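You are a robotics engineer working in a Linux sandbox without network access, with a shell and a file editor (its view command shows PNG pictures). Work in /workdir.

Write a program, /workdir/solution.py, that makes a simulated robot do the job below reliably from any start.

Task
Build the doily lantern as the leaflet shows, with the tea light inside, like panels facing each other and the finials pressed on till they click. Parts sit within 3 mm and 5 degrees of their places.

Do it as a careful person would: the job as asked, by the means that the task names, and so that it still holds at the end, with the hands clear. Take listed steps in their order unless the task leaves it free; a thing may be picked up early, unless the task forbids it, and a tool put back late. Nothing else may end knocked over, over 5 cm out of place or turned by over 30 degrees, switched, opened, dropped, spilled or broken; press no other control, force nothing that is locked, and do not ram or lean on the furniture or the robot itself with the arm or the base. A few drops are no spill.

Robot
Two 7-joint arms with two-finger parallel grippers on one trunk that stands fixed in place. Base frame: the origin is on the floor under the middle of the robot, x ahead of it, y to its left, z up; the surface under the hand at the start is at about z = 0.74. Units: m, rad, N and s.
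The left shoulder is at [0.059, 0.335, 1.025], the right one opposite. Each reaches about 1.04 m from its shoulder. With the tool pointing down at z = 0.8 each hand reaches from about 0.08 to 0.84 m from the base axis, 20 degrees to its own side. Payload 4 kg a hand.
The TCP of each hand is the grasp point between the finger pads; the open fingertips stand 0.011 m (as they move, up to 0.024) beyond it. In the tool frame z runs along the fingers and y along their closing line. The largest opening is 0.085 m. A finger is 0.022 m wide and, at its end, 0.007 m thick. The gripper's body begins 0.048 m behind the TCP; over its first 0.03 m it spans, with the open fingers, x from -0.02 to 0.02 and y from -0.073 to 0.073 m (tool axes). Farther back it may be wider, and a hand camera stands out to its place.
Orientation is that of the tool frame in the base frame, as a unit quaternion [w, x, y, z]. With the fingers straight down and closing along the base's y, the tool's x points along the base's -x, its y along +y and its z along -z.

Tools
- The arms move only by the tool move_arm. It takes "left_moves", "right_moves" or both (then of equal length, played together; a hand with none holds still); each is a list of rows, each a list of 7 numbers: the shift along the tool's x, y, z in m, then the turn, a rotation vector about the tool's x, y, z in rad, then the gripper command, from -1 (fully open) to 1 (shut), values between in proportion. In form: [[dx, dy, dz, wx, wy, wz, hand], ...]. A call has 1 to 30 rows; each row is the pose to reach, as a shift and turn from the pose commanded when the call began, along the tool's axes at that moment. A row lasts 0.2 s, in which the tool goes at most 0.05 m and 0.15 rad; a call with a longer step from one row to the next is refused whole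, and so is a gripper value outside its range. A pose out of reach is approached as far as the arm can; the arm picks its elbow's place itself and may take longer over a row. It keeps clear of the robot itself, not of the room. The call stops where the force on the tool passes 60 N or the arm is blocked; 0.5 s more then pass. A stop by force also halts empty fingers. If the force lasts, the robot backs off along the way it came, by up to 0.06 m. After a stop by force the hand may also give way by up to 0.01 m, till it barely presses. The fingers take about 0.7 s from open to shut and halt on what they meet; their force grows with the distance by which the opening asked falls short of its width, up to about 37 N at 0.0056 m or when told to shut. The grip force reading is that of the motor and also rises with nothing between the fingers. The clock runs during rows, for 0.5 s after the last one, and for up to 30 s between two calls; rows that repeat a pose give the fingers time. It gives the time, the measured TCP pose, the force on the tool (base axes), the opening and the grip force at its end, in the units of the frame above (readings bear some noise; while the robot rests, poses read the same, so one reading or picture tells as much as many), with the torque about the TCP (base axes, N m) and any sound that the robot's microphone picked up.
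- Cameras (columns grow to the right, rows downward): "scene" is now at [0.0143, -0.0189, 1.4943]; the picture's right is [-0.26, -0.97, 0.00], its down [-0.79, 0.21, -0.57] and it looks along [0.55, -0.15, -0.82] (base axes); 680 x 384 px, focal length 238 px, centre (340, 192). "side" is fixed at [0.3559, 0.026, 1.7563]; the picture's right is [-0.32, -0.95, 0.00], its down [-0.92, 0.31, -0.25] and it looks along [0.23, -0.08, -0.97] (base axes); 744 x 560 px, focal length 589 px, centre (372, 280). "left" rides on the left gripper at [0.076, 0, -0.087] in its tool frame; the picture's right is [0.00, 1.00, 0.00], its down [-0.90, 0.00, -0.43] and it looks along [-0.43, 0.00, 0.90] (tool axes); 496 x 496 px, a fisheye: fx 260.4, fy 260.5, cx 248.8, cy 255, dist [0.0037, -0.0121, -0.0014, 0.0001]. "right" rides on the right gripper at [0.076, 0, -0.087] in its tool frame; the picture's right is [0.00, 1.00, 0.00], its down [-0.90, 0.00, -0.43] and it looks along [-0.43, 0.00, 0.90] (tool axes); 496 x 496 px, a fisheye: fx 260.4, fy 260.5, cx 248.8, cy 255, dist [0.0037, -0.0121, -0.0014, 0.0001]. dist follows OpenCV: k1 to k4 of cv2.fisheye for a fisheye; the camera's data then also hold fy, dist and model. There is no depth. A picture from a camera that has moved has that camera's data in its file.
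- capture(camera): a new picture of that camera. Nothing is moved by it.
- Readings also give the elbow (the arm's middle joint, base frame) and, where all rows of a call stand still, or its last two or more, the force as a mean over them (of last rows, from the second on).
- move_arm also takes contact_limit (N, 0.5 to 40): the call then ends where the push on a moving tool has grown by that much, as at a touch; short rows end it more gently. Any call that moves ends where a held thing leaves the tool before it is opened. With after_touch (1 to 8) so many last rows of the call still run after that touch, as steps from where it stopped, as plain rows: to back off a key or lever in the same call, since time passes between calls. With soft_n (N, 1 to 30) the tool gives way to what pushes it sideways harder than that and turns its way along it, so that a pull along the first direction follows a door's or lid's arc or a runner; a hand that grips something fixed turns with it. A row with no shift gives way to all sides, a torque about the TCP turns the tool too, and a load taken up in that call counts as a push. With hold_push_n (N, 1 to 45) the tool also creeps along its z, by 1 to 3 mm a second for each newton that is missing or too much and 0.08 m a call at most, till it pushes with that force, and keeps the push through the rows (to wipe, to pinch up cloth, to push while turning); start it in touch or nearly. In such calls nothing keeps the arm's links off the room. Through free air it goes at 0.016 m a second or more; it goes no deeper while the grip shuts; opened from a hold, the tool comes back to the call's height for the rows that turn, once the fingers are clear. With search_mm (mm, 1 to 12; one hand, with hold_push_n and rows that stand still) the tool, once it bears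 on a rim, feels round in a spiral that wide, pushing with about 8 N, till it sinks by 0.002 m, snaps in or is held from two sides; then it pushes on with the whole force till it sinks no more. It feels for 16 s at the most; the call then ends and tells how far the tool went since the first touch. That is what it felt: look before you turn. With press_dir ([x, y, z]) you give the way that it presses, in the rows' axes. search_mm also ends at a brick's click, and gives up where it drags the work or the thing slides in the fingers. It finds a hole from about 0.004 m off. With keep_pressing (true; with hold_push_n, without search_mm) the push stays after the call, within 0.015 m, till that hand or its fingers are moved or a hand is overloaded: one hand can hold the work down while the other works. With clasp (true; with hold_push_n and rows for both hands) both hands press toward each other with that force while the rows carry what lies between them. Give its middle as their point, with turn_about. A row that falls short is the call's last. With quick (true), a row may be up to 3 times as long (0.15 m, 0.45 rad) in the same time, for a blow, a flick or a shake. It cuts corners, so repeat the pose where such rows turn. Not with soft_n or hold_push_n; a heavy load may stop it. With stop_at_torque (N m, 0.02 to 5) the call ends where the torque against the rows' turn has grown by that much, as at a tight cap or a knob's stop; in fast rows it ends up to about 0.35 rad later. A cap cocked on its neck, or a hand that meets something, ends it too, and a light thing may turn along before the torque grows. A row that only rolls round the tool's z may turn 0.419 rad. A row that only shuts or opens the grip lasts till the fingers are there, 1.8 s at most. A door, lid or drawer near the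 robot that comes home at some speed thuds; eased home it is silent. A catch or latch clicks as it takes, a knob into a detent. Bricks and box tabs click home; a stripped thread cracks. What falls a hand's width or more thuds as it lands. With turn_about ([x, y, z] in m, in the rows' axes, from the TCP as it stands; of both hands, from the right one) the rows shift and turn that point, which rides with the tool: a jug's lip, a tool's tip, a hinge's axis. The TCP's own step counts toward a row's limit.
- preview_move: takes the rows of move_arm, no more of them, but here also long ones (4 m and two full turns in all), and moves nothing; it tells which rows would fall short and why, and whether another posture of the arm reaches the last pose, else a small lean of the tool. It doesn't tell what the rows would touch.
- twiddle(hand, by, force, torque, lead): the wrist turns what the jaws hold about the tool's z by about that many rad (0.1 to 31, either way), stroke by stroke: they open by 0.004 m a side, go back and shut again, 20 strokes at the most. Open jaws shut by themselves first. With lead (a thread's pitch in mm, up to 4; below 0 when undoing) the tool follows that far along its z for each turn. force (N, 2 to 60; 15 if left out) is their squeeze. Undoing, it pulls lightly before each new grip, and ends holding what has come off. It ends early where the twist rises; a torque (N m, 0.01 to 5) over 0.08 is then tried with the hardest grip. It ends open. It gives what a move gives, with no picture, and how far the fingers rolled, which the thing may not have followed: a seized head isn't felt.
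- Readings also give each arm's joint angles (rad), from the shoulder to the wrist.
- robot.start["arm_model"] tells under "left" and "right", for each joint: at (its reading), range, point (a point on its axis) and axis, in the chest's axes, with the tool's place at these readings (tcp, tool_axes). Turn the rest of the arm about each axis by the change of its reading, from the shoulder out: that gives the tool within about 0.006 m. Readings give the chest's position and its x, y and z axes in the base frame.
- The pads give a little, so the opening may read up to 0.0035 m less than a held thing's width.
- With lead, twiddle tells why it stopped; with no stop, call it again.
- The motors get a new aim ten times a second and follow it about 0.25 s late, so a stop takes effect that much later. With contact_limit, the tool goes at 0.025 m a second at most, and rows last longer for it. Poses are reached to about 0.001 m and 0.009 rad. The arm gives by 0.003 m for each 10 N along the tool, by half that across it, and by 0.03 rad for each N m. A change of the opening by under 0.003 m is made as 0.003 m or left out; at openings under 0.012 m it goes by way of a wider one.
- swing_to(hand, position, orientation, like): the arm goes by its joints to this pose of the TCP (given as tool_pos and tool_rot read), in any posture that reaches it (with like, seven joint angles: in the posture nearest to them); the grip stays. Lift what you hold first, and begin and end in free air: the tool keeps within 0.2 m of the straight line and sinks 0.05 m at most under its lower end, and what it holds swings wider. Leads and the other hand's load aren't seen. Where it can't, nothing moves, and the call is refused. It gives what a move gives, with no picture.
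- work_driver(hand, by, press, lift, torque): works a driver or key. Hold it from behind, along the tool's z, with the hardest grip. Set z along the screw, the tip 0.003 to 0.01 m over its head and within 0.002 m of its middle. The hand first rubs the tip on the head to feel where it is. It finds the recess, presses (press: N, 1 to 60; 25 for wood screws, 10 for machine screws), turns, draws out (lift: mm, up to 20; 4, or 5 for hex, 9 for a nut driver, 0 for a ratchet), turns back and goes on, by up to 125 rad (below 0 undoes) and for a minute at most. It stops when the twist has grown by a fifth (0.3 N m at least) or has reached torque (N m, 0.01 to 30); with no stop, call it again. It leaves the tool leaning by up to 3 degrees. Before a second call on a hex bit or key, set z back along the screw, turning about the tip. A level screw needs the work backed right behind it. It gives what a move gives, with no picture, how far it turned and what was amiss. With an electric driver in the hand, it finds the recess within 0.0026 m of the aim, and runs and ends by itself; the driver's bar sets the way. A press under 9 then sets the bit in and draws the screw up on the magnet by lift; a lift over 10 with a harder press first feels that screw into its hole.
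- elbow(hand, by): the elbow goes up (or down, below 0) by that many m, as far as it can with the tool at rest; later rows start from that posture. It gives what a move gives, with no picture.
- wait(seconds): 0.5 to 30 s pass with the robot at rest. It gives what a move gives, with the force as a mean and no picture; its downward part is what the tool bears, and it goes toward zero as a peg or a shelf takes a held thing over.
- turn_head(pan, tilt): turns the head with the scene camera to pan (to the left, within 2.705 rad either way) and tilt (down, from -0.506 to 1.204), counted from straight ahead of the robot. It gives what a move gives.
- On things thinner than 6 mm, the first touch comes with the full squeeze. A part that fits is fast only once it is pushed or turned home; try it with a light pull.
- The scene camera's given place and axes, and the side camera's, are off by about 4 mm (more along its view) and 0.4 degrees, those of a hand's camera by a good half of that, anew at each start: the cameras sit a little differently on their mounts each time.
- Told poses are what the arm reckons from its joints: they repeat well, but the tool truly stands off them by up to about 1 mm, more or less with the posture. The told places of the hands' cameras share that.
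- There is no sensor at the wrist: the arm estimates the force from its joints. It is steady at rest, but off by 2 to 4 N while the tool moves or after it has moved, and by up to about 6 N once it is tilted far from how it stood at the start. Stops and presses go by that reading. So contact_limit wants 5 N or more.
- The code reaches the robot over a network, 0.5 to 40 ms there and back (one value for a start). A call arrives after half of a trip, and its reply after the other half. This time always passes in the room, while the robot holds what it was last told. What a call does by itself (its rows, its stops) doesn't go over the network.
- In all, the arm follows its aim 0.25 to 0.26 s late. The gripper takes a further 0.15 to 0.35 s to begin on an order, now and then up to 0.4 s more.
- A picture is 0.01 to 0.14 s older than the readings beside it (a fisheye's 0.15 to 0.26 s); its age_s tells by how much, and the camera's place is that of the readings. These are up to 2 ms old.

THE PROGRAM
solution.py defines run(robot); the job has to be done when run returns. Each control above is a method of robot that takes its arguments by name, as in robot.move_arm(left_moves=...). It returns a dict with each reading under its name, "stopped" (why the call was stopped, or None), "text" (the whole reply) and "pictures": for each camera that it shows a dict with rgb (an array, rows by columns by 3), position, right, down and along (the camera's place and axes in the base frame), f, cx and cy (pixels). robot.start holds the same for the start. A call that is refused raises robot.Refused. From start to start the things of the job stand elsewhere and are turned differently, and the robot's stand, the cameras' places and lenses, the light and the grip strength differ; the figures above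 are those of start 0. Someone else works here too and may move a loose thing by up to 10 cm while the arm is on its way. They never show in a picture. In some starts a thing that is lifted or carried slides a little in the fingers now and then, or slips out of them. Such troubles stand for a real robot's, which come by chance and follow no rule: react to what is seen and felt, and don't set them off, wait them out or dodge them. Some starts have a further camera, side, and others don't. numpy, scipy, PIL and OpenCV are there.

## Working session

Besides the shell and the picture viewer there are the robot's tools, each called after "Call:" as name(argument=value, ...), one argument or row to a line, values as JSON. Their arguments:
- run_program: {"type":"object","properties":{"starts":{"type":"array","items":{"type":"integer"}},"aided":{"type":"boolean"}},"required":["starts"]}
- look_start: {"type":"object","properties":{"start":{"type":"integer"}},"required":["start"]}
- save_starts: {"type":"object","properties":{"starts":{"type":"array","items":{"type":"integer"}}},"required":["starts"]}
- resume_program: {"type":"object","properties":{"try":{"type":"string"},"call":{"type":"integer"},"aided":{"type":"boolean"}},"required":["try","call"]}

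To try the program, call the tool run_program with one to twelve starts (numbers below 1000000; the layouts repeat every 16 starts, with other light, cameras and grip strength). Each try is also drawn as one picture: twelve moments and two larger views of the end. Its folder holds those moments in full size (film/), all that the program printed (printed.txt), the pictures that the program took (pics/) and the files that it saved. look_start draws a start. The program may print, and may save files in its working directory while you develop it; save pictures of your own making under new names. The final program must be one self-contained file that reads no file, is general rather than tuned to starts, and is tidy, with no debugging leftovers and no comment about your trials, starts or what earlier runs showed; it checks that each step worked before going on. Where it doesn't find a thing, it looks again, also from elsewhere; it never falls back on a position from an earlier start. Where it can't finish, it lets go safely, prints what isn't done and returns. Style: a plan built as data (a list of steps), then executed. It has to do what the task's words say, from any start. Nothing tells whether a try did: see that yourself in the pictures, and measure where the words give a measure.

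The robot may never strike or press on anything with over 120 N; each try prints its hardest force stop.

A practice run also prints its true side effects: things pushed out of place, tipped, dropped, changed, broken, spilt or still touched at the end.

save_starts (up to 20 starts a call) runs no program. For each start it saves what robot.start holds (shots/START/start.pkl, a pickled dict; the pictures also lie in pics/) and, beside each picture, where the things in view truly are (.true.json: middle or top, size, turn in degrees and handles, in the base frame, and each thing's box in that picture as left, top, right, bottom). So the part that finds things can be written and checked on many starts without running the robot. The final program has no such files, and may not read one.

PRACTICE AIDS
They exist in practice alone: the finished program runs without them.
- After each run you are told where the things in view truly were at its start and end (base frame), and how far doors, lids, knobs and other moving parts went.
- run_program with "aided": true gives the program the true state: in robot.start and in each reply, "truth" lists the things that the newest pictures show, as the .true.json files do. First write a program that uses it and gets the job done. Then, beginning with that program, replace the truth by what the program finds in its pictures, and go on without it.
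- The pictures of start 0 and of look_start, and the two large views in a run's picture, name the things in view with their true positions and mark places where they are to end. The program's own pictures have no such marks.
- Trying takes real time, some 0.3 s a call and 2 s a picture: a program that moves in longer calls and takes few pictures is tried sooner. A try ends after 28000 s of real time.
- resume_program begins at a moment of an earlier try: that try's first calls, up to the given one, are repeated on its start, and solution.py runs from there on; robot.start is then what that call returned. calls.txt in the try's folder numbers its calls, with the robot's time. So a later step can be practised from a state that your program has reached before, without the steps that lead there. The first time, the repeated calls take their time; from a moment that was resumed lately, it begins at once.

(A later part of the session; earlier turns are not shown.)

```bash
cd /workdir/dev; cat p0_math.py p1_shape.py p1b_parts.py
```

```text
import functools
import itertools

import cv2
import numpy as np
from scipy import ndimage
from scipy.spatial import ConvexHull
from scipy.spatial.transform import Rotation

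MM = 0.001
DEG = np.pi / 180
TABLE = 0.74
EX, EY, EZ = np.eye(3)


# ---------------------------------------------------------------- poses (4 x 4 matrices)

def rotation(vector):
    return Rotation.from_rotvec(vector).as_matrix()


def rotvec(R):
    return Rotation.from_matrix(R[:3, :3]).as_rotvec()


def pose(p=(0, 0, 0), R=None):
    T = np.eye(4)
    T[:3, 3] = p
    if R is not None:
        T[:3, :3] = R[:3, :3]
    return T


def turn(axis, angle):
    return pose(R=rotation(np.asarray(axis, float) * angle))


def flat_pose(x, y, z, yaw=0.0):
    return pose((x, y, z), rotation(EZ * yaw))


def inv(T):
    return pose(-T[:3, :3].T @ T[:3, 3], T[:3, :3].T)


def apply(T, points):
    return np.asarray(points, float) @ T[:3, :3].T + T[:3, 3]


def shifted(T, d):
    return pose(T[:3, 3] + d, T)


def raised(T, h):
    return shifted(T, EZ * h)


def blend(A, B, s):
    w = rotvec(A[:3, :3].T @ B[:3, :3])
    return pose(A[:3, 3] + s * (B[:3, 3] - A[:3, 3]), A[:3, :3] @ rotation(s * w))


def gap(A, B):
    """Distance and angle between two poses."""
    return norm(A[:3, 3] - B[:3, 3]), norm(rotvec(A[:3, :3].T @ B[:3, :3]))


def norm(v):
    return np.linalg.norm(v, axis=-1)


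def unit(v):
    return v / np.maximum(norm(v), 1e-12)[..., None]


def wrap(angle, period=2 * np.pi):
    return (angle + period / 2) % period - period / 2


def heading(v):
    return np.arctan2(v[1], v[0])


def lean(T):
    """Angle between a pose's z axis and the vertical."""
    return np.arccos(np.clip(T[2, 2], -1, 1))


# ---------------------------------------------------------------- shapes

WHITE, TAN, BROWN, BRASS, DARK, PINK, BLUE, BLACK, WAX, TEAL = range(10)
COLOURS = np.array([(1, 1, 1), (.92, .78, .56), (.52, .35, .28), (.80, .58, .16), (.14, .10, .08),
                    (.88, .52, .62), (.34, .52, .74), (.2, .2, .2), (1.1, 1.1, 1.08), (.25, .6, .62)])
SKIN = 0.03 * MM


class Solid:
    """A convex piece of one material: its planes, and samples along its edges."""

    def __init__(self, corners, material, edged=True, spacing=3 * MM):
        self.corners, self.material = np.asarray(corners, float), material
        hull = ConvexHull(self.corners)
        planes, self.faces = hull.equations, hull.simplices
        self.planes = planes[np.unique(planes.round(7) + 0.0, axis=0, return_index=True)[1]]
        self.edges = []
        for i, (face, beside) in enumerate(zip(hull.simplices, hull.neighbors)):
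            for k, j in enumerate(beside):
                if edged and j > i and planes[i, :3] @ planes[j, :3] < 0.9999:
                    a, b = self.corners[np.delete(face, k)]
                    if norm(b - a) > 0.5 * MM:
                        n = int(np.ceil(norm(b - a) / spacing))
                        self.edges += [(a + (b - a) * (s + .5) / n, unit(b - a), planes[i, :3], planes[j, :3])
                                       for s in range(n)]

    def skin(self, spacing=5 * MM):
        """Points all over the surface."""
        points = [self.corners]
        for a, b, c in self.corners[self.faces]:
            u, v = np.meshgrid(*[np.linspace(0, 1, int(norm(p - a) / spacing) + 2) for p in (b, c)])
            points.append(a + np.outer(u[u + v <= 1], b - a) + np.outer(v[u + v <= 1], c - a))
        return np.vstack(points)


def thinned(points, cell):
    return points[np.unique(np.floor(points / cell), axis=0, return_index=True)[1]]


def box(x, y, z, material, **kw):
    """Each of x, y and z is a half size or a (low, high) pair."""
    spans = [(-s, s) if np.isscalar(s) else s for s in (x, y, z)]
    return Solid(list(itertools.product(*spans)), material, **kw)


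def lathe(profile, material, at=(0, 0), sides=20, **kw):
    """A solid of revolution about z from (radius, height) pairs."""
    angles = np.arange(sides) * 2 * np.pi / sides
    grow = 2 / (1 + np.cos(np.pi / sides))
    return Solid([(at[0] + grow * r * np.cos(a), at[1] + grow * r * np.sin(a), z)
                  for r, z in profile for a in angles], material, **kw)


def dome(radius, z0, height, steps=4):
    return [(radius * np.cos(a), z0 + height * np.sin(a)) for a in np.linspace(0, 1.4, steps + 1)]


class Shape:
    def __init__(self, *solids):
        self.solids = solids
        self.planes = np.vstack([s.planes for s in solids])
        self.first = np.cumsum([0] + [len(s.planes) for s in solids[:-1]])
        self.materials = np.array([s.material for s in solids])
        self.edges = np.array([e for s in solids for e in s.edges]).reshape(-1, 4, 3)
        self.edge_materials = np.array([s.material for s in solids for _ in s.edges], int)
        self.corners = np.vstack([s.corners for s in solids])
        self.middle = (self.corners.min(0) + self.corners.max(0)) / 2
        self.radius = norm(self.corners - self.middle).max()
        self.boxes = np.array([(s.corners.min(0), s.corners.max(0)) for s in solids])
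        self.skin = np.vstack([thinned(self.corners, 3 * MM), thinned(np.vstack([s.skin() for s in solids]), 8 * MM)])

    def cast(self, origin, rays):
        """Depth and material of the first hit of each ray, in the shape's own frame."""
        depth, material = np.full(len(rays), np.inf), np.zeros(len(rays), int)
        near = norm(np.cross(rays, self.middle - origin)) < self.radius
        if near.any():
            slope = rays[near] @ self.planes[:, :3].T
            slope[np.abs(slope) < 1e-12] = 1e-12
            t = -(self.planes[:, :3] @ origin + self.planes[:, 3]) / slope
            enter = np.maximum.reduceat(np.where(slope < 0, t, -np.inf), self.first, axis=1)
            leave = np.minimum.reduceat(np.where(slope > 0, t, np.inf), self.first, axis=1)
            enter[(enter > leave) | (enter < 0)] = np.inf
            depth[near], material[near] = enter.min(1), self.materials[enter.argmin(1)]
        return depth, material


class Body:
    """A shape whose local pose is counted from its parent: another body, a hand, or None for the room."""

    def __init__(self, name, shape, local, parent=None):
        self.name, self.shape, self.local, self.parent = name, shape, local, parent

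    @property
    def T(self):
        return self.local if self.parent is None else self.parent.T @ self.local

    @property
    def middle(self):
        return apply(self.T, self.shape.middle)

    @property
    def held(self):
        return self.parent is not None and (not isinstance(self.parent, Body) or self.parent.held)

    def put(self, T, parent=None):
        self.local, self.parent = T if parent is None else inv(parent.T) @ T, parent

    def lineage(self):
        """This body and the bodies that carry it."""
        return [self] + (self.parent.lineage() if isinstance(self.parent, Body) else [])

    def seen_at(self, view):
        return self.local if self.parent is None else self.parent.seen_at(view) @ self.local


def cast(placed, eye, rays):
    """Depth, material and index of the first of the placed shapes (shape, pose) that each ray meets."""
    depth = np.full(len(rays), np.inf)
    material, index = np.full(len(rays), WHITE), np.full(len(rays), -1)
    for i, (shape, T) in enumerate(placed):
        d, m = shape.cast(apply(inv(T), eye), rays @ T[:3, :3])
        hit = d < depth
        depth[hit], material[hit], index[hit] = d[hit], m[hit], i
    return depth, material, index


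def in_sight(placed, eye, points):
    """Which of these points, lying on a surface or in free air, can be seen from the eye."""
    flat = points.reshape(-1, 3)
    return (cast(placed, eye, unit(flat - eye))[0] > norm(flat - eye) - 3 * MM).reshape(points.shape[:-1])


# ---------------------------------------------------------------- the kit

CORNERS = [(-1, -1), (1, -1), (1, 1), (-1, 1)]
PITCH = 0.046
DECK = 0.028
POST_LENGTH, PIN_TOP = 0.130, 0.1493
PANEL_HEIGHT = 0.109
RACK_FLOOR = 0.005
LEAFLET_LEAN = 30 * DEG


def mark(x, y, z, half, material):
    """A square patch on a level face."""
    return box((x - half, x + half), (y - half, y + half), (z, z + SKIN), material)


def panel_shape(paper):
    return Shape(box(.041, .0016, (0, PANEL_HEIGHT), TAN),
                 box(.0305, .0016 + SKIN, (.010, .098), paper, edged=False))


SHAPES = {
    'base': Shape(box(.064, .064, (0, DECK - SKIN), BROWN, edged=False),
                  box(.064, .064, (DECK - SKIN, DECK), BROWN),
                  lathe([(.0218 - SKIN, DECK), (.0218 - SKIN, .0354 - SKIN)], BROWN, sides=28, edged=False),
                  lathe([(.0218, .0354 - SKIN), (.0218, .0354)], BRASS, sides=28),
                  lathe([(.0195, .0354), (.0195, .0354 + SKIN)], BROWN, edged=False),
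                  *[mark(a * PITCH, b * PITCH, DECK, .0094, DARK) for a, b in CORNERS]),
    'tea light': Shape(lathe([(.019, 0), (.019, .017)], WAX, sides=32),
                       lathe([(.002, .017), (.004, .024), (.0005, .037)], BRASS, sides=10)),
    'post': Shape(box(.009, .009, (0, POST_LENGTH), TAN),
                  lathe([(.004, POST_LENGTH)] + dome(.004, PIN_TOP - .004, .004, 3), TAN, sides=12)),
    'pink panel': panel_shape(PINK),
    'blue panel': panel_shape(BLUE),
    'roof': Shape(box(.064, .064, (0, .007), BROWN),
                  Solid([(a * r, b * r, z) for a, b in CORNERS for r, z in ((.030, .007), (.006, .026))], BROWN),
                  lathe([(.0102, .030), (.0102, .043)], BRASS, edged=False),
                  lathe([(.0102 + SKIN, .043)] + dome(.0102 + SKIN, .0433, .0047), BRASS),
                  *[lathe([(.0046, .007), (.0046, .007 + SKIN)], DARK, at=(a * PITCH, b * PITCH), sides=12)
                    for a, b in CORNERS]),
    'finial': Shape(lathe([(.0079, 0)] + dome(.0079, .011, .011), BRASS, spacing=2 * MM),
                    lathe([(.0042, -SKIN), (.0042, 0)], DARK, sides=12)),
    'post rack': Shape(box(.0275, .093, (0, .020), BROWN)),
    'panel rack': Shape(box(.045, .077, (0, .0185), BROWN)),
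    'leaflet': Shape(box((-.002, .002), .25, (0, .31), WHITE, edged=False)),
}


# ---------------------------------------------------------------- the gripper's shape

DOWN = pose(R=np.diag([-1., 1., -1.]))
LENS = pose((0.0758, 0, -0.0874), rotation(EY * -25.5 * DEG) @ rotation(EZ * 90 * DEG))
OPEN = 0.085
PAD = 0.011
OPEN_PADS = Shape(*[box(.0106, sorted((s * .0425, s * .0496)), (-.0295, .008), BLACK, spacing=1.5 * MM)
                    for s in (1, -1)])


def tool_axes(azimuth, tilt):
    """The tool pointing down and then tilted toward the azimuth; its camera is on the side behind."""
    return turn(EZ, azimuth) @ turn(EY, -tilt) @ DOWN


def tip_length(width):
    """How far the fingertips stand beyond the TCP at an opening."""
    return 0.0240 - 0.0130 * (max(width - 0.010, 0) / 0.075) ** 2.3


def hand_boxes(width):
    """Boxes that hold the gripper and its camera, as low and high corners in the tool frame."""
    tip, y = tip_length(width), width / 2
    finger = [((-PAD, y, tip - .038), (PAD, y + .0075, tip)),
              ((-.012, y, tip - .045), (.012, y + .013, tip - .007)),
              ((-.016, y, tip - .045), (.016, y + .022, tip - .028)),
              ((-.020, y, -.060), (.020, y + .033, tip - .038))]
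    other = [((lo[0], -hi[1], lo[2]), (hi[0], -lo[1], hi[2])) for lo, hi in finger]
    wide = .064 + .13 * width
    body = [((-.020, -wide, -.095), (.020, wide, -.048)), ((-.030, -.045, -.100), (.030, .045, -.060)),
            ((-.040, -.040, -.135), (.040, .040, -.092)), ((-.058, -.020, -.122), (-.033, .020, -.080)),
            ((.060, -.020, -.120), (.100, .020, -.080)), ((.035, -.020, -.128), (.070, .020, -.104)),
            ((.030, -.048, -.162), (.083, .048, -.133))]
    return np.array(finger + other + body)


@functools.lru_cache(None)
def hand_shape(width):
    """What of the gripper can stand in a camera's way."""
    tip, y = tip_length(width) - 0.001, width / 2
    solids = [box(.02, .0375, (-.08, -.048), BLACK, edged=False), box(.04, .04, (-.30, -.135), BLACK, edged=False)]
    for s in (1, -1):
        solids.append(box(.0105, sorted((s * (y + .0005), s * (y + .006))), (tip - .0375, tip - .004), BLACK,
                          edged=False))
        for link in (((.008, y + .006, tip - .006), (.008, y + .011, tip - .009), (.014, y + .002, tip - .038),
                      (.014, y + .022, tip - .034)),
                     ((.02, y + .001, tip - .04), (.015, y + .032, tip - .036), (.02, .005, -.08), (.02, .075, -.08),
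                      (.02, y + .04, tip - .05))):
            solids.append(Solid([(a * x, s * b, z) for a in (1, -1) for x, b, z in link], BLACK, edged=False))
    return Shape(*solids)
```

```bash
cd /workdir/dev; cat p2_view.py p3_arm.py
```

```text
# ---------------------------------------------------------------- pictures and the fitting of shapes to them

class Mount:
    """How a camera truly sits, counted from where it is said to sit."""

    def __init__(self):
        self.local = np.eye(4)


class View:
    """One picture, with its camera and the state of both hands."""

    def __init__(self, camera, picture, mount, tools, widths):
        self.camera, self.mount, self.tools, self.widths = camera, mount, tools, widths
        axes = np.column_stack([picture[k] for k in ('right', 'down', 'along')])
        self.told = pose(picture['position'], Rotation.from_matrix(axes).as_matrix())
        self.local = np.eye(4)
        self.focal = np.array([picture['f'], picture.get('fy', picture['f'])], float)
        self.centre = np.array([picture['cx'], picture['cy']], float)
        self.dist = np.array(picture['dist']) if picture.get('model') == 'fisheye' else None
        self.rgb = np.asarray(picture['rgb'], np.float32)
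        self.size = np.array(self.rgb.shape[1::-1])
        self.image = self.rgb / self.white()
        self.linear = self.image ** 2.2

    def white(self):
        """The colour of the table top, the commonest light colour in the picture."""
        pixels = self.rgb[::4, ::4].reshape(-1, 3)
        light = pixels[pixels.min(1) > 0.6 * np.percentile(pixels.min(1), 90)]
        return np.maximum(np.median(light, axis=0), 1) if len(light) else np.ones(3, np.float32)

    def classes(self):
        """The material that each pixel's colour suggests."""
        r, g, b = np.moveaxis(cv2.GaussianBlur(self.image, (0, 0), 0.6) + 0.03, 2, 0)
        u, w, light = np.log(g / r), np.log(b / g), np.maximum(r, b)
        strength, hue = np.hypot(u, w), np.arctan2(w, u) / DEG
        grey = strength < 0.055 + 0.025 / light
        return np.select([grey & (light > 0.55), grey, light < 0.24, (hue > -60) & (hue < 20),
                          (hue >= 20) & (hue < 100), (hue >= 100) | (hue < -176), (w < -0.45) & (hue > -122),
                          (hue > -133) & (light > 0.42)],
                         [WHITE, BLACK, DARK, TEAL, BLUE, PINK, BRASS, TAN], BROWN).astype(np.uint8)

    def hand_mask(self):
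        """The pixels in which a gripper stands before the scene."""
        pixels = np.moveaxis(np.mgrid[2:self.size[1]:4, 2:self.size[0]:4][::-1], 0, -1)
        mask = cast(self.placed([]), self.eye, self.rays(pixels.reshape(-1, 2)))[2].reshape(pixels.shape[:2]) >= 0
        mask = ndimage.binary_dilation(mask, iterations=2)
        return cv2.resize(mask.astype(np.uint8), tuple(map(int, self.size)), interpolation=cv2.INTER_NEAREST) > 0

    @property
    def T(self):
        return self.told @ self.mount.local @ self.local

    @property
    def eye(self):
        return self.T[:3, 3]

    def placed(self, bodies):
        """The shapes and poses of these bodies and of both grippers when the picture was taken."""
        return ([(b.shape, b.seen_at(self)) for b in bodies]
                + [(hand_shape(round(self.widths[name], 3)), T) for name, T in self.tools.items()])

    def shows(self, bodies, points):
        return in_sight(self.placed(bodies), self.eye, points) & self.inside(self.project(points))

    def bend(self, angle):
        return angle * (1 + sum(k * angle ** (2 * i + 2) for i, k in enumerate(self.dist)))

    def project(self, points):
        c = apply(inv(self.T), points)
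        r = np.maximum(norm(c[..., :2]), 1e-9)
        angle = np.minimum(np.arctan2(r, c[..., 2]), 1.45)
        radius = np.tan(angle) if self.dist is None else self.bend(angle)
        return c[..., :2] * (radius / r)[..., None] * self.focal + self.centre

    def rays(self, pixels):
        d = (np.asarray(pixels, float) - self.centre) / self.focal
        radius = np.maximum(norm(d), 1e-9)
        if self.dist is None:
            angle = np.arctan(radius)
        else:
            grid = np.linspace(0, 1.45, 600)
            angle = np.interp(radius, self.bend(grid), grid)
        c = np.concatenate([d * (np.sin(angle) / radius)[..., None], np.cos(angle)[..., None]], -1)
        return c @ self.T[:3, :3].T

    def onto(self, pixels, height):
        """Where the rays of these pixels meet a level plane."""
        rays, origin = self.rays(pixels), self.eye
        return origin + rays * ((height - origin[2]) / np.minimum(rays[..., 2], -1e-3))[..., None]

    def inside(self, pixels, margin=4):
        ok = np.all((pixels > margin) & (pixels < self.size - 1 - margin), -1)
        return ok if self.dist is None else ok & (norm((pixels - self.centre) / self.focal) < 0.99)

    def sample(self, pixels, image=None):
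        image = self.image if image is None else image
        at = [pixels[..., 1], pixels[..., 0]]
        if image.ndim == 2:
            return ndimage.map_coordinates(image, at, order=1, mode='nearest')
        return np.stack([self.sample(pixels, image[..., c]) for c in range(image.shape[2])], -1)


def find_edges(view, body, scene, reach):
    """Looks for the body's outline within reach pixels of where its pose puts it.

    Returns the outline samples that should be visible (in the body's frame), their normals in the
    picture, the pixels at which an edge was found, and a weight that is 0 where there was none.
    """
    T, eye, edges = body.seen_at(view), view.eye, body.shape.edges
    sight = unit(apply(inv(T), eye) - edges[:, 0])
    facing = np.einsum('nij,nj->ni', edges[:, 2:], sight)
    keep = (facing.max(1) > 0) & (facing.min(1) <= 0) & (norm(np.cross(edges[:, 1], sight)) > 0.25)
    keep &= view.inside(view.project(apply(T, edges[:, 0])), reach + 3)
    edges, inner = edges[keep], body.shape.edge_materials[keep]
    points = apply(T, edges[:, 0])
    pixels = view.project(points)
    tangent = unit(view.project(apply(T, edges[:, 0] + 1e-5 * edges[:, 1])) - pixels)
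    normal = tangent[:, ::-1] * (1, -1)
    outward = view.project(apply(T, edges[:, 0] + 1e-5 * (edges[:, 2] + edges[:, 3]))) - pixels
    normal *= np.sign(np.sum(normal * outward, 1))[:, None]
    probes = pixels + normal * np.array([-2.5, -0.4, 0.7, 2.5])[:, None, None]
    hits = cast(view.placed(scene), eye, view.rays(probes.reshape(-1, 2)))
    depth, material, index = [a.reshape(4, -1) for a in hits]
    own = index == scene.index(body)
    keep = own[1] & (material[1] == inner) & (material[2] == material[3])
    keep &= np.all(own | (depth > norm(points - eye) - 2 * MM), 0)
    keep &= np.abs(depth[1] - norm(points - eye)) < 12 * MM
    step = COLOURS[material[2]] - COLOURS[inner]
    keep &= norm(step) > 0.1
    edges, pixels, tangent, normal, step = [a[keep] for a in (edges, pixels, tangent, normal, step)]
    offsets = np.arange(-reach - 1.5, reach + 1.51, 0.5)
    grid = (pixels[:, None, None] + normal[:, None, None] * offsets[:, None, None]
            + tangent[:, None, None] * np.array([-1.5, -0.5, 0.5, 1.5])[:, None])
    profile = view.sample(grid).mean(2)
    slope = np.einsum('nsc,nc->ns', profile[:, 3:] - profile[:, :-3], unit(step))
    pale = (inner == WAX)[keep]
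    slope[pale] = 3 * np.abs(slope[pale])
    offsets = offsets[:-3] + 0.75
    mid = slope[:, 1:-1]
    peaks = np.where((mid >= slope[:, :-2]) & (mid >= slope[:, 2:]), mid, 0)
    strength = np.minimum(peaks, 0.6 * norm(step)[:, None] + 0.1 * peaks)
    best = np.argmax(strength * np.exp(-0.5 * (offsets[1:-1] / reach) ** 2), 1)
    rows = np.arange(len(best))
    light = view.sample(grid, view.linear).mean(2)
    rise = light[:, 3:] - light[:, :-3]
    around = np.clip(best[:, None] + np.arange(-1, 4), 0, len(offsets) - 1)
    rise = np.einsum('nsc,nc->ns', rise[rows[:, None], around], unit(rise[rows, best + 1]))
    top = np.argmax(rise[:, 1:-1], 1)
    a, b, c = (rise[rows, top + k] for k in range(3))
    shift = offsets[around[rows, top + 1]] + np.clip(0.25 * (c - a) / np.maximum(2 * b - a - c, 1e-6), -0.3, 0.3)
    weight = np.clip((peaks[rows, best] - 0.03) / 0.12, 0, 1)
    return edges[:, 0], normal, pixels + normal * shift[:, None], weight


def screw_rows(T, points, gradient):
    """Derivative of residuals by a small shift and turn in the axes of T."""
    return np.hstack([gradient @ T[:3, :3], np.cross(points - T[:3, 3], gradient) @ T[:3, :3]])


def spread(shift, angle):
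    """Prior deviations of a pose: mm along and degrees about its own axes."""
    return np.concatenate([np.broadcast_to(shift, 3) * MM, np.broadcast_to(angle, 3) * DEG])


def fit(views, free, scene, anchors=(), reaches=(6, 4, 2.5, 2)):
    """Fits poses to the edges in the views.

    free maps bodies, mounts and views to prior deviations; anchors are bodies whose edges count
    although they stay. Returns for each body the share of its outline that was found.
    """
    items = list(free)
    slot = {item: slice(6 * i, 6 * i + 6) for i, item in enumerate(items)}
    start = {item: item.local.copy() for item in items}
    prior = 1 / np.concatenate([free[item] for item in items]) ** 2
    bodies = [b for b in items if isinstance(b, Body)] + list(anchors)
    scene = list(scene) + [b for b in bodies if b not in scene]
    for reach in reaches:
        found = [(v, b) + find_edges(v, b, scene, reach) for v in views for b in bodies]
        found = [f for f in found if len(f[2])]
        for scale in (reach / 2, reach / 3, reach / 4, reach / 4):
            drift = np.concatenate([np.r_[D[:3, 3], rotvec(D)] for D in (inv(start[i]) @ i.local for i in items)])
            H, g = np.diag(prior), prior * drift
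            tally = {b: np.zeros(2) for b in bodies}
            for view, body, local, normal, target, weight in found:
                T = body.seen_at(view)
                points = apply(T, local)
                moved = view.project(points + 1e-6 * np.vstack([np.zeros(3), np.eye(3)])[:, None])
                miss = np.sum((moved[0] - target) * normal, 1)
                gradient = np.sum((moved[1:] - moved[0]) * normal, 2).T / 1e-6
                J = np.zeros((len(miss), len(g)))
                for item in set(body.lineage()).intersection(slot):
                    J[:, slot[item]] = screw_rows(item.seen_at(view), points, gradient)
                for item in {view, view.mount}.intersection(slot):
                    J[:, slot[item]] = -screw_rows(view.T, points, gradient)
                w = weight / (1 + (miss / scale) ** 2) ** 2
                H, g = H + J.T @ (J * w[:, None]), g + J.T @ (w * miss)
                tally[body] += np.sum((weight > 0.1) / (1 + miss ** 4)), len(miss)
            delta = -np.linalg.solve(H, g)
            for item in items:
                d = delta[slot[item]]
                item.local = item.local @ pose(d[:3], rotation(d[3:]))
    return {b: t[0] / max(t[1], 8) for b, t in tally.items()}


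# ---------------------------------------------------------------- the arms

def rotations(axis, angles):
    return Rotation.from_rotvec(np.outer(angles, axis)).as_matrix()


def zyz(R):
    return np.column_stack([np.arctan2(R[:, 1, 2], R[:, 0, 2]), np.arccos(np.clip(R[:, 2, 2], -1, 1)),
                            np.arctan2(R[:, 2, 1], -R[:, 2, 0])])


class Kinematics:
    """Forward and inverse kinematics of one arm, good enough to choose among its postures."""

    SWIVELS = np.arange(-60, 61, 7.5) * DEG

    def __init__(self, model, chest):
        self.rest, self.range = np.array(model['at']), np.array(model['range'])
        self.points = apply(chest, model['point'])
        self.axes = unit(np.array(model['axis']) @ chest[:3, :3].T)
        self.tool = chest @ pose(model['tcp'], Rotation.from_matrix(np.array(model['tool_axes']).T).as_matrix())
        joints, axes, tool = [a[0] for a in self.forward(np.zeros((1, 7)))]
        self.signs = np.sign([axes[i, 1 if i % 2 else 2] for i in range(7)])
        self.upright = tool[:3, :3]
        self.shoulder = np.r_[joints[0, :2], joints[1, 2]]
        self.upper, self.fore, self.wrist = np.diff(np.r_[joints[1::2, 2], tool[2, 3]])

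    def forward(self, q):
        """Joint points, joint axes and tool poses for rows of joint angles."""
        T = np.tile(np.eye(4), (len(q), 1, 1))
        joints, axes = [], []
        for point, axis, angles in zip(self.points, self.axes, (q - self.rest).T):
            joints.append(T[:, :3, :3] @ point + T[:, :3, 3])
            axes.append(T[:, :3, :3] @ axis)
            step = np.tile(np.eye(4), (len(q), 1, 1))
            step[:, :3, :3] = rotations(axis, angles)
            step[:, :3, 3] = point - step[:, :3, :3] @ point
            T = T @ step
        return np.stack(joints, 1), np.stack(axes, 1), T @ self.tool

    def inverse(self, T):
        """For each swivel of the elbow: joint angles, elbow, wrist and the least room left to a limit."""
        wrist = T[:3, 3] - self.wrist * T[:3, 2]
        span, along = norm(wrist - self.shoulder), unit(wrist - self.shoulder)
        bend = np.arccos(np.clip((span ** 2 - self.upper ** 2 - self.fore ** 2) / (2 * self.upper * self.fore),
                                 -1, 0.9999))
        rise = np.arctan2(self.fore * np.sin(bend), self.upper + self.fore * np.cos(bend))
        up = unit(EZ - along[2] * along)
        out = np.outer(np.cos(self.SWIVELS), up) + np.outer(np.sin(self.SWIVELS), np.cross(up, along))
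        z, y = np.cos(rise) * along + np.sin(rise) * out, np.cross(out, along)
        upper = np.stack([np.cross(y, z), y, z], -1)
        hand = np.swapaxes(upper @ rotation(EY * bend), 1, 2) @ T[:3, :3] @ self.upright.T
        shoulder = zyz(upper)
        back = np.abs(shoulder[:, 0]) + np.abs(shoulder[:, 2]) > np.pi
        shoulder[back] = wrap(shoulder[back] * (1, -1, 1) + (np.pi, 0, np.pi))
        q = np.column_stack([shoulder, np.full(len(z), bend), zyz(hand)]) * self.signs
        room = np.minimum(q - self.range[:, 0], self.range[:, 1] - q)
        room[:, 3] = np.minimum(room[:, 3], bend - 0.35)
        room = np.minimum(room.min(1), np.abs(q[:, [1, 5]]).min(1) - 0.05)
        return q, self.shoulder + self.upper * z, wrist, room


class Hand:
    """One arm's readings and its basic moves. T is the measured pose of the tool and aim the commanded one."""

    def __init__(self, rig, name, model, chest):
        self.rig, self.name, self.side = rig, name, 1 if name == 'left' else -1
        self.kinematics = Kinematics(model, chest)
        self.mount, self.grip, self.aim, self.load = Mount(), -1.0, None, None

    def read(self, reply):
        w, x, y, z = reply[self.name + '_tool_rot']
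        self.T = pose(reply[self.name + '_tool_pos'], Rotation.from_quat([x, y, z, w]).as_matrix())
        self.q = np.array(reply[self.name + '_joint angles'])
        self.elbow = np.array(reply[self.name + '_elbow'])
        self.force = np.array(reply[self.name + '_ft_force'])
        self.width = reply[self.name + '_width']
        if self.aim is None:
            self.aim = self.T

    def seen_at(self, view):
        return view.tools[self.name]

    def play(self, path, **options):
        """One call of move_arm through these poses."""
        steps = [inv(self.aim) @ T for T in path]
        rows = [[*map(float, D[:3, 3]), *map(float, rotvec(D)), self.grip] for D in steps]
        reply = self.rig.call('move_arm', **{self.name + '_moves': rows}, **options)
        if 'hold_push_n' in options:
            self.aim = self.T
        elif reply['stopped']:
            line = [blend(A, B, s) for A, B in zip([self.aim] + path, path) for s in np.linspace(0, 1, 21)]
            self.aim = min(line, key=lambda T: norm(T[:3, 3] - self.T[:3, 3]))
        else:
            self.aim = path[-1]
        return reply

    def move(self, *poses, step=0.03, **options):
        """Goes straight through the poses; returns why it was stopped, or None."""
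        path, last = [], self.aim
        for T in poses:
            distance, angle = gap(last, T)
            n = max(1, int(np.ceil(max(distance / step, angle / min(0.13, 4 * step)))))
            path += [blend(last, T, (k + 1) / n) for k in range(n)]
            last = T
        for first in range(0, len(path), 30):
            stopped = self.play(path[first:first + 30], **options)['stopped']
            if stopped:
                return stopped

    def stay(self, n=1, **options):
        return self.play([self.aim] * n, **options)

    def open_to(self, width):
        self.grip = float(np.clip(1 - 2 * width / OPEN, -1, 1))
        self.stay()

    def swing(self, T, q):
        """Goes by the joints to a pose, in the posture nearest to q; returns why it was stopped, or None."""
        x, y, z, w = map(float, Rotation.from_matrix(T[:3, :3]).as_quat())
        stopped = self.rig.call('swing_to', hand=self.name, position=[float(v) for v in T[:3, 3]],
                                orientation=[w, x, y, z], like=[float(v) for v in q])['stopped']
        self.aim = self.T if stopped else T
        return stopped


class Rig:
    """The robot: both hands and the cameras."""

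    def __init__(self, robot):
        self.robot, start = robot, robot.start
        chest = pose(start['chest position'], np.array(start['chest axes']).T)
        self.hands = {n: Hand(self, n, start['arm_model'][n], chest) for n in ('left', 'right')}
        self.left, self.right = self.hands['left'], self.hands['right']
        self.left.other, self.right.other = self.right, self.left
        self.take(start)

    def take(self, reply):
        for hand in self.hands.values():
            hand.read(reply)

    def call(self, control, **arguments):
        reply = getattr(self.robot, control)(**arguments)
        self.take(reply)
        return reply

    def look(self, *cameras):
        """One view from each of the cameras."""
        tools = {n: h.T for n, h in self.hands.items()}
        widths = {n: h.width for n, h in self.hands.items()}
        views = []
        for camera in cameras:
            picture = self.robot.capture(camera=camera)['pictures'][camera]
            view = View(camera, picture, self.hands[camera].mount if camera in tools else Mount(), tools, widths)
            if camera in tools:
                hand = self.hands[camera]
                tools[camera] = hand.T = pose(hand.T[:3, 3], view.told @ inv(LENS))
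                view.told = hand.T @ LENS
            views.append(view)
        return views
```

```bash
cd /workdir/dev; cat p4_space.py p5_find.py
```

```text
# ---------------------------------------------------------------- free space and ways through it

LINK_RADII = np.array([.062, .052, .048])
WRIST_END = 0.135
BOX_CORNERS = np.array(list(itertools.product((0, 1), repeat=3)))


class Trouble(Exception):
    """A step did not go as planned."""


def box_distance(points, boxes):
    """For each box, the signed distance of the nearest point."""
    if not len(points):
        return np.full(len(boxes), np.inf)
    out = np.abs(points[:, None] - boxes.mean(1)) - (boxes[:, 1] - boxes[:, 0]) / 2
    return (norm(np.maximum(out, 0)) + np.minimum(out.max(-1), 0)).min(0)


def box_corners(boxes):
    return boxes[:, BOX_CORNERS, np.arange(3)]


def segment_distance(points, a, b):
    along = np.clip((points - a) @ (b - a) / norm(b - a) ** 2, 0, 1)
    return norm(points - a - along[:, None] * (b - a))


@functools.lru_cache(None)
def hand_skin(width):
    return Shape(*[box(*zip(lo, hi), BLACK, edged=False) for lo, hi in hand_boxes(width)]).skin


def arm_line(hand, T, elbow):
    """Shoulder, elbow, wrist and the end of the wrist's link."""
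    return np.array([hand.kinematics.shoulder, elbow, *apply(T, [-EZ * hand.kinematics.wrist, -EZ * WRIST_END])])


class Space:
    """What one arm has to keep clear of: things, walls, the table and, unless it is alone, the other arm."""

    def __init__(self, scene, hand, ignore=(), alone=False):
        self.hand, self.walls, self.blinds = hand, scene.walls, []
        clouds = [apply(b.T, b.shape.skin) for b in scene.bodies if not b.held and b not in ignore]
        self.links, self.link_radii = np.zeros((0, 3)), np.zeros(0)
        if not alone:
            other = hand.other
            self.blinds = [(hand_shape(round(other.width, 3)), other.T)]
            clouds.append(apply(other.T, hand_skin(round(other.width, 2))))
            if other.load:
                clouds.append(apply(other.load.T, other.load.shape.skin))
            line = arm_line(other, other.T, other.elbow)
            self.links = np.vstack([np.linspace(a, b, 12) for a, b in zip(line, line[1:])])
            self.link_radii = np.repeat(LINK_RADII, 12)
        self.points = np.vstack(clouds + [np.zeros((0, 3))])

    def box_gaps(self, T, boxes):
        """How far each box, given in the frame T, is from the nearest obstacle."""
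        local = apply(inv(T), self.points)
        local = local[np.all((local > boxes[:, 0].min(0) - .03) & (local < boxes[:, 1].max(0) + .03), 1)]
        corners = apply(T, box_corners(boxes))
        gaps = [box_distance(local, boxes), corners[..., 2].min(1) - TABLE,
                (corners @ self.walls[:, :3].T + self.walls[:, 3]).min((1, 2))]
        for radius in np.unique(self.link_radii):
            gaps.append(box_distance(apply(inv(T), self.links[self.link_radii == radius]), boxes) - radius - .02)
        return np.min(gaps, 0)

    def link_gaps(self, T, elbow):
        line = arm_line(self.hand, T, elbow)
        high = self.points[self.points[:, 2] > line[1:, 2].min() - 0.1]
        gaps = []
        for a, b, radius in zip(line, line[1:], LINK_RADII):
            near = np.r_[segment_distance(high, a, b), segment_distance(self.links, a, b) - self.link_radii - .02,
                         self.walls @ np.r_[b, 1], b[2] - TABLE]
            gaps.append(near.min() - radius)
        return np.array(gaps)

    def gaps(self, T, elbow, width, load=None):
        """Clearance of each piece of the gripper, the arm and the load, a shape at a pose in the tool frame."""
        gaps = [self.box_gaps(T, hand_boxes(width)), self.link_gaps(T, elbow)]
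        if load:
            gaps.append(self.box_gaps(T @ load.local, load.shape.boxes))
        return np.concatenate(gaps)

    def posture(self, poses, widths, margin=0.0):
        """The best posture for a run of nearby poses, as its cost and the joint angles at the first one."""
        kinematics, cost, solutions = self.hand.kinematics, 0, []
        for T in poses:
            q, elbow, _, room = kinematics.inverse(T)
            to_wall = (elbow @ self.walls[:, :3].T + self.walls[:, 3]).min(1) - LINK_RADII[0]
            wrapped = np.abs(q - solutions[0][0]).max(1) > 1.2 if solutions else False
            cost = np.maximum(cost, np.where((room < 0.1) | (to_wall < 0.02) | wrapped, np.inf,
                                             3 * np.exp(-np.maximum(room, 0) / 0.15) + np.exp(-to_wall / 0.03)))
            if np.isinf(cost).all():
                return np.inf, None
            solutions.append((q, elbow))
        cost = cost + 0.4 * (kinematics.SWIVELS - 0.2 * self.hand.side) ** 2
        best = np.argmin(cost + 0.01 * np.abs(solutions[0][0] - self.hand.q).max(1))
        cost = cost[best]
        for T, (_, elbow) in zip(poses[::-1], solutions[::-1]):
            gaps = np.min([self.gaps(T, elbow[best], width) for width in widths], 0) - margin
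            gaps[[2, 3, 6, 7]] -= 0.004
            gaps[8:] -= 0.008
            if gaps.min() < 0:
                return np.inf, None
            cost += 0.3 * np.exp(-gaps / 0.005).sum() / len(poses)
        return cost, solutions[0][0][best]

    def clear(self, a, b, margin):
        """Whether the arm stays clear while its joints go from a to b."""
        hand = self.hand
        q = np.linspace(a, b, int(np.abs(b - a) @ (.7, .7, .5, .6, .35, .45, .12) / 0.02) + 2)
        joints, _, tools = hand.kinematics.forward(q)
        order = np.random.default_rng(0).permutation(len(q))
        return all(np.all(self.gaps(tools[i], joints[i, 3], hand.width, hand.load) > margin) for i in order)

    def routes(self, q):
        """Chains of postures that lead clear of everything from the present one to q, the shortest first."""
        hand, start = self.hand, self.hand.q
        joints, _, tools = hand.kinematics.forward(np.array([start, q]))
        at_ends = np.minimum(*[self.gaps(T, j[3], hand.width, hand.load) for T, j in zip(tools, joints)])
        margin = np.minimum(at_ends - 0.004, 0.022)
        lift = -np.eye(7)[1] * hand.kinematics.signs[1]
        fold = np.eye(7)[3] * hand.kinematics.signs[3]
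        chains = [[]]
        for up in [a * lift + b * fold for a, b in ((.08, 0), (.16, 0), (.26, 0), (.3, .2), (.42, .15), (.55, .35))]:
            chains += [[(start + q) / 2 + up], [start + up], [q + up], [start + up, q + up]]
        for up in (.3 * lift + .2 * fold, .55 * lift + .35 * fold):
            chains += [[start + up, np.r_[start[:k], q[k:]] + up, q + up] for k in (6, 4)]
            chains += [[start + up, np.r_[q[:k], start[k:]] + up, q + up] for k in (6, 4)]
        limits = hand.kinematics.range
        for chain in chains:
            chain = [start] + [np.clip(v, limits[:, 0] + .1, limits[:, 1] - .1) for v in chain] + [q]
            if all(self.clear(a, b, margin) for a, b in zip(chain, chain[1:])):
                yield chain


def legs(kinematics, a, b):
    """Splits a joint move into pieces over which the tool neither sags nor swings wide."""
    points = kinematics.forward(np.linspace(a, b, 15))[2][:, :3, 3]
    sag = points[[0, -1], 2].min() - points[:, 2].min()
    wide = segment_distance(points, points[0], points[-1] + 1e-6).max()
    if sag < 0.03 and wide < 0.12:
        return [b]
    return legs(kinematics, a, (a + b) / 2) + legs(kinematics, (a + b) / 2, b)


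def follow(hand, chain, T):
    """Swings through a chain of postures, the last of which has the tool at T."""
    stops = [q for a, b in zip(chain, chain[1:]) for q in legs(hand.kinematics, a, b)]
    tools = list(hand.kinematics.forward(np.array(stops))[2][:-1]) + [T]
    for q, tool in zip(stops, tools):
        stopped = hand.swing(tool, q)
        if stopped:
            raise Trouble(f'the {hand.name} arm was stopped on its way: {stopped}')


def travel(scene, hand, T, q, may_park=True):
    """Takes the tool through free air to T in the posture q, parking the other arm if it is in the way."""
    for _ in range(3):
        for chain in itertools.islice(Space(scene, hand).routes(q), 4):
            try:
                return follow(hand, chain, T)
            except hand.rig.robot.Refused:
                if norm(hand.q - chain[0]) > 0.02:
                    break
        else:
            if not may_park:
                break
            park(scene, hand.other)
            may_park = False
    raise Trouble(f'the {hand.name} arm found no free way')


def park(scene, hand):
    """Takes a hand to its own side, high over the table's near edge."""
    home = pose((0.38, 0.38 * hand.side, 1.08), DOWN)
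    if norm(hand.T[:3, 3] - home[:3, 3]) > 0.03:
        q = hand.kinematics.inverse(home)[0][len(Kinematics.SWIVELS) // 2]
        q[6] = np.clip(hand.q[6], -2.7, 2.7)
        travel(scene, hand, hand.kinematics.forward(q[None])[2][0], q, may_park=False)


def camera_at(target, distance, azimuth, pitch):
    """The tool pose at which the hand's camera looks at a point, pitched that far below the horizontal."""
    C = tool_axes(azimuth, 64.5 * DEG - pitch) @ LENS
    return pose(target - C[:3, 2] * distance, C) @ inv(LENS)


# ---------------------------------------------------------------- finding things

WOOD, YELLOW, PAPER, BARE = (BROWN, DARK), (TAN, BRASS), (PINK, BLUE), (WHITE,)


def grid(xs, ys, zs):
    return np.array(list(itertools.product(*map(np.atleast_1d, (xs, ys, zs)))))


def face(x, y, z):
    return grid(np.linspace(-x, x, int(x / .01) + 2), np.linspace(-y, y, int(y / .01) + 2), z)


def border(x, y, z):
    points = face(x, y, z)
    return points[np.isclose(np.abs(points[:, 0]), x) | np.isclose(np.abs(points[:, 1]), y)]


def circle(radius, z):
    return np.array([(radius * np.cos(a), radius * np.sin(a), z) for a in np.arange(8) * np.pi / 4])


PANEL_PROBES = [(PAPER + (TAN,), .3, grid((-.025, 0, .025), 0, (.05, .09))),
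                (PAPER, .2, grid((-.025, .025), 0, (.05, .09))),
                ((TAN,), .2, grid((-.036, .036), 0, (.05, .09)))]
PROBES = {
    'base': [(WOOD, 1, face(.058, .058, DECK)), ((DARK,), .4, grid((-PITCH, PITCH), (-PITCH, PITCH), DECK)),
             (YELLOW, .4, circle(.0206, .035)), (BARE, .6, border(.076, .076, DECK))],
    'roof': [(WOOD, 1, face(.058, .058, .007)), ((BRASS,), .6, circle(.004, .042)),
             (BARE, .6, border(.074, .074, .007))],
    'post': [((TAN,), .5, grid(0, 0, (.04, .07, .1, .125)))],
    'pink panel': PANEL_PROBES,
    'blue panel': PANEL_PROBES,
    'post rack': [(WOOD, .6, face(.022, .087, .02)), (BARE, .3, border(.040, .105, .02))],
    'panel rack': [(WOOD, .6, face(.04, .071, .0185)), (BARE, .3, border(.057, .089, .0185))],
    'finial': [((BRASS,), 1, grid(0, 0, (.006, .010, .014))), (YELLOW, .5, grid(0, 0, (.002, .019)))],
    'tea light': [(YELLOW, 1, grid(0, 0, (.024, .028))), (BARE, 1, circle(.016, .017))],
}


def evidence(views, wanted, points):
    """How far the views agree that the points have one of the wanted colours: 1 for yes, -1 for bare table."""
    value = np.full(len(COLOURS), -0.3)
    value[[WHITE, TEAL]], value[list(wanted)] = -1, 1
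    total = count = 0
    for view in views:
        pixels = view.project(points)
        column, row = np.moveaxis(np.clip(pixels.round(), 0, view.size - 1).astype(int), -1, 0)
        seen = view.classes[row, column]
        open_view = view.inside(pixels) & (seen != BLACK) & ~view.hand_mask[row, column]
        total, count = total + open_view * value[seen], count + open_view
    return total / np.maximum(count, min(len(views), 2))


def search(views, bodies, area, turns, cell):
    """Slides and turns a group of bodies over an area (low and high corner), best matches first.

    Yields a score up to 1 and the motion that takes the group there.
    """
    pivot = apply(bodies[0].T, bodies[0].shape.middle) * (1, 1, 0)
    layers = {}
    for body in bodies:
        for wanted, weight, points in PROBES[body.name]:
            for p in apply(body.T, points) - pivot:
                layers.setdefault((wanted, round(p[2] / .004) * .004), []).append((*p[:2], weight / len(points)))
    probes = np.vstack(list(layers.values()))
    pad = int(norm(probes[:, :2]).max() / cell) + 2
    nx, ny = ((np.asarray(area[1]) - area[0]) / cell).astype(int) + 1
    xy = np.moveaxis(np.mgrid[-pad:nx + pad, -pad:ny + pad], 0, -1) * cell + area[0]
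    scores = np.zeros((len(turns), nx, ny), np.float32)
    for (wanted, z), layer in layers.items():
        seen = evidence(views, wanted, np.dstack([xy, np.full(xy.shape[:2], z)])).astype(np.float32)
        layer = np.array(layer)
        for score, angle in zip(scores, turns):
            cells = (layer[:, :2] @ turn(EZ, angle)[:2, :2].T / cell).round().astype(int) + pad
            for (i, j), weight in zip(cells, layer[:, 2] / probes[:, 2].sum()):
                score += float(weight) * seen[i:i + nx, j:j + ny]
    scores = 0.7 * scores + 0.3 * ndimage.uniform_filter(scores, (1, 3, 3))
    best, xy = scores.max(0), xy[pad:-pad, pad:-pad]
    while best.max() > 0:
        i, j = np.unravel_index(best.argmax(), best.shape)
        yield best[i, j], flat_pose(*xy[i, j], 0, turns[scores[:, i, j].argmax()]) @ pose(-pivot)
        best[norm(xy - xy[i, j]) < 0.6 * bodies[0].shape.radius + 0.008] = 0


def find_leaflet(views, nearest):
    """The leaflet's pose: that of the leaning plane on which the views agree best about its print."""
    feet, ys, heights = np.arange(nearest, nearest + .25, .005), np.arange(-.70, .20, .005), np.arange(.015, .2, .005)
    points = grid(feet, ys, heights).reshape(len(feet), len(ys), -1, 3)
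    points[..., 0] += points[..., 2] * np.tan(LEAFLET_LEAN)
    inks = []
    for view in views:
        ink = cv2.GaussianBlur(view.image[..., 1], (0, 0), 1.2) - cv2.GaussianBlur(view.image[..., 1], (0, 0), 5)
        pixels = view.project(points + EZ * TABLE)
        inks.append(view.sample(pixels, np.clip(ink, -.08, .08) * ~view.hand_mask) * view.inside(pixels, 12))
    agreement = (np.sum(inks, 0) ** 2 - np.sum(np.square(inks), 0)).sum(2)
    agreement = ndimage.uniform_filter1d(agreement, int(.38 / .005), axis=1, mode='constant')
    i, j = np.unravel_index(agreement.argmax(), agreement.shape)
    return pose((feet[i], ys[j], TABLE)) @ turn(EY, LEAFLET_LEAN)


def table_edge(views):
    """How far the table goes to the right."""
    ys = np.arange(-.45, -.95, -.005)
    bare = evidence(views, BARE, grid(np.arange(.36, .74, .02), ys, TABLE)).reshape(-1, len(ys))
    return ys[np.argmax(np.cumsum(np.percentile(bare, 70, axis=0) - 0.3))]


def groove_turn(views, post, scene):
    """The quarter turns that bring a post's x and y axes onto its grooved faces, and how sure that is."""
    across = np.array([-6.2, -1.4, -.7, 0, .7, 1.4, 6.2]) * MM
    darkness = np.zeros(4)
    for k, view in itertools.product(range(4), views):
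        T = post.seen_at(view) @ turn(EZ, k * np.pi / 2)
        points = apply(T, grid(.009, across, np.arange(.04, .125, .008))).reshape(len(across), -1, 3)
        rows = view.shows(scene, points).all(0)
        pixels = view.project(points[:, rows])
        if rows.sum() > 2 and T[:3, 0] @ unit(view.eye - points.mean((0, 1))) > 0.15:
            light = view.sample(pixels).sum(-1).mean(1)
            width = norm(pixels[0] - pixels[-1]).mean()
            contrast = 1 - light[1:-1].min() / light[[0, -1]].mean()
            weight = np.clip((width - 6) / 2, 0, 1) * np.sqrt(rows.mean())
            darkness[k] += weight * np.clip(contrast / 0.1 - 1.4, -1, 1)
    scores = darkness + np.roll(darkness, -1) - darkness.sum() / 2
    return int(scores.argmax()), np.diff(np.sort(scores))[-1]


def paper_colour(views, panel, scene):
    votes = np.zeros(len(COLOURS))
    for view in views:
        points = apply(panel.seen_at(view), grid((-.026, -.02, .02, .026), (-.0017, .0017), (.03, .06, .085, .093)))
        column, row = view.project(points[view.shows(scene, points)]).round().astype(int).T
        votes += np.bincount(view.classes[row, column], minlength=len(COLOURS))
    return 'pink panel' if votes[PINK] > votes[BLUE] else 'blue panel'
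```

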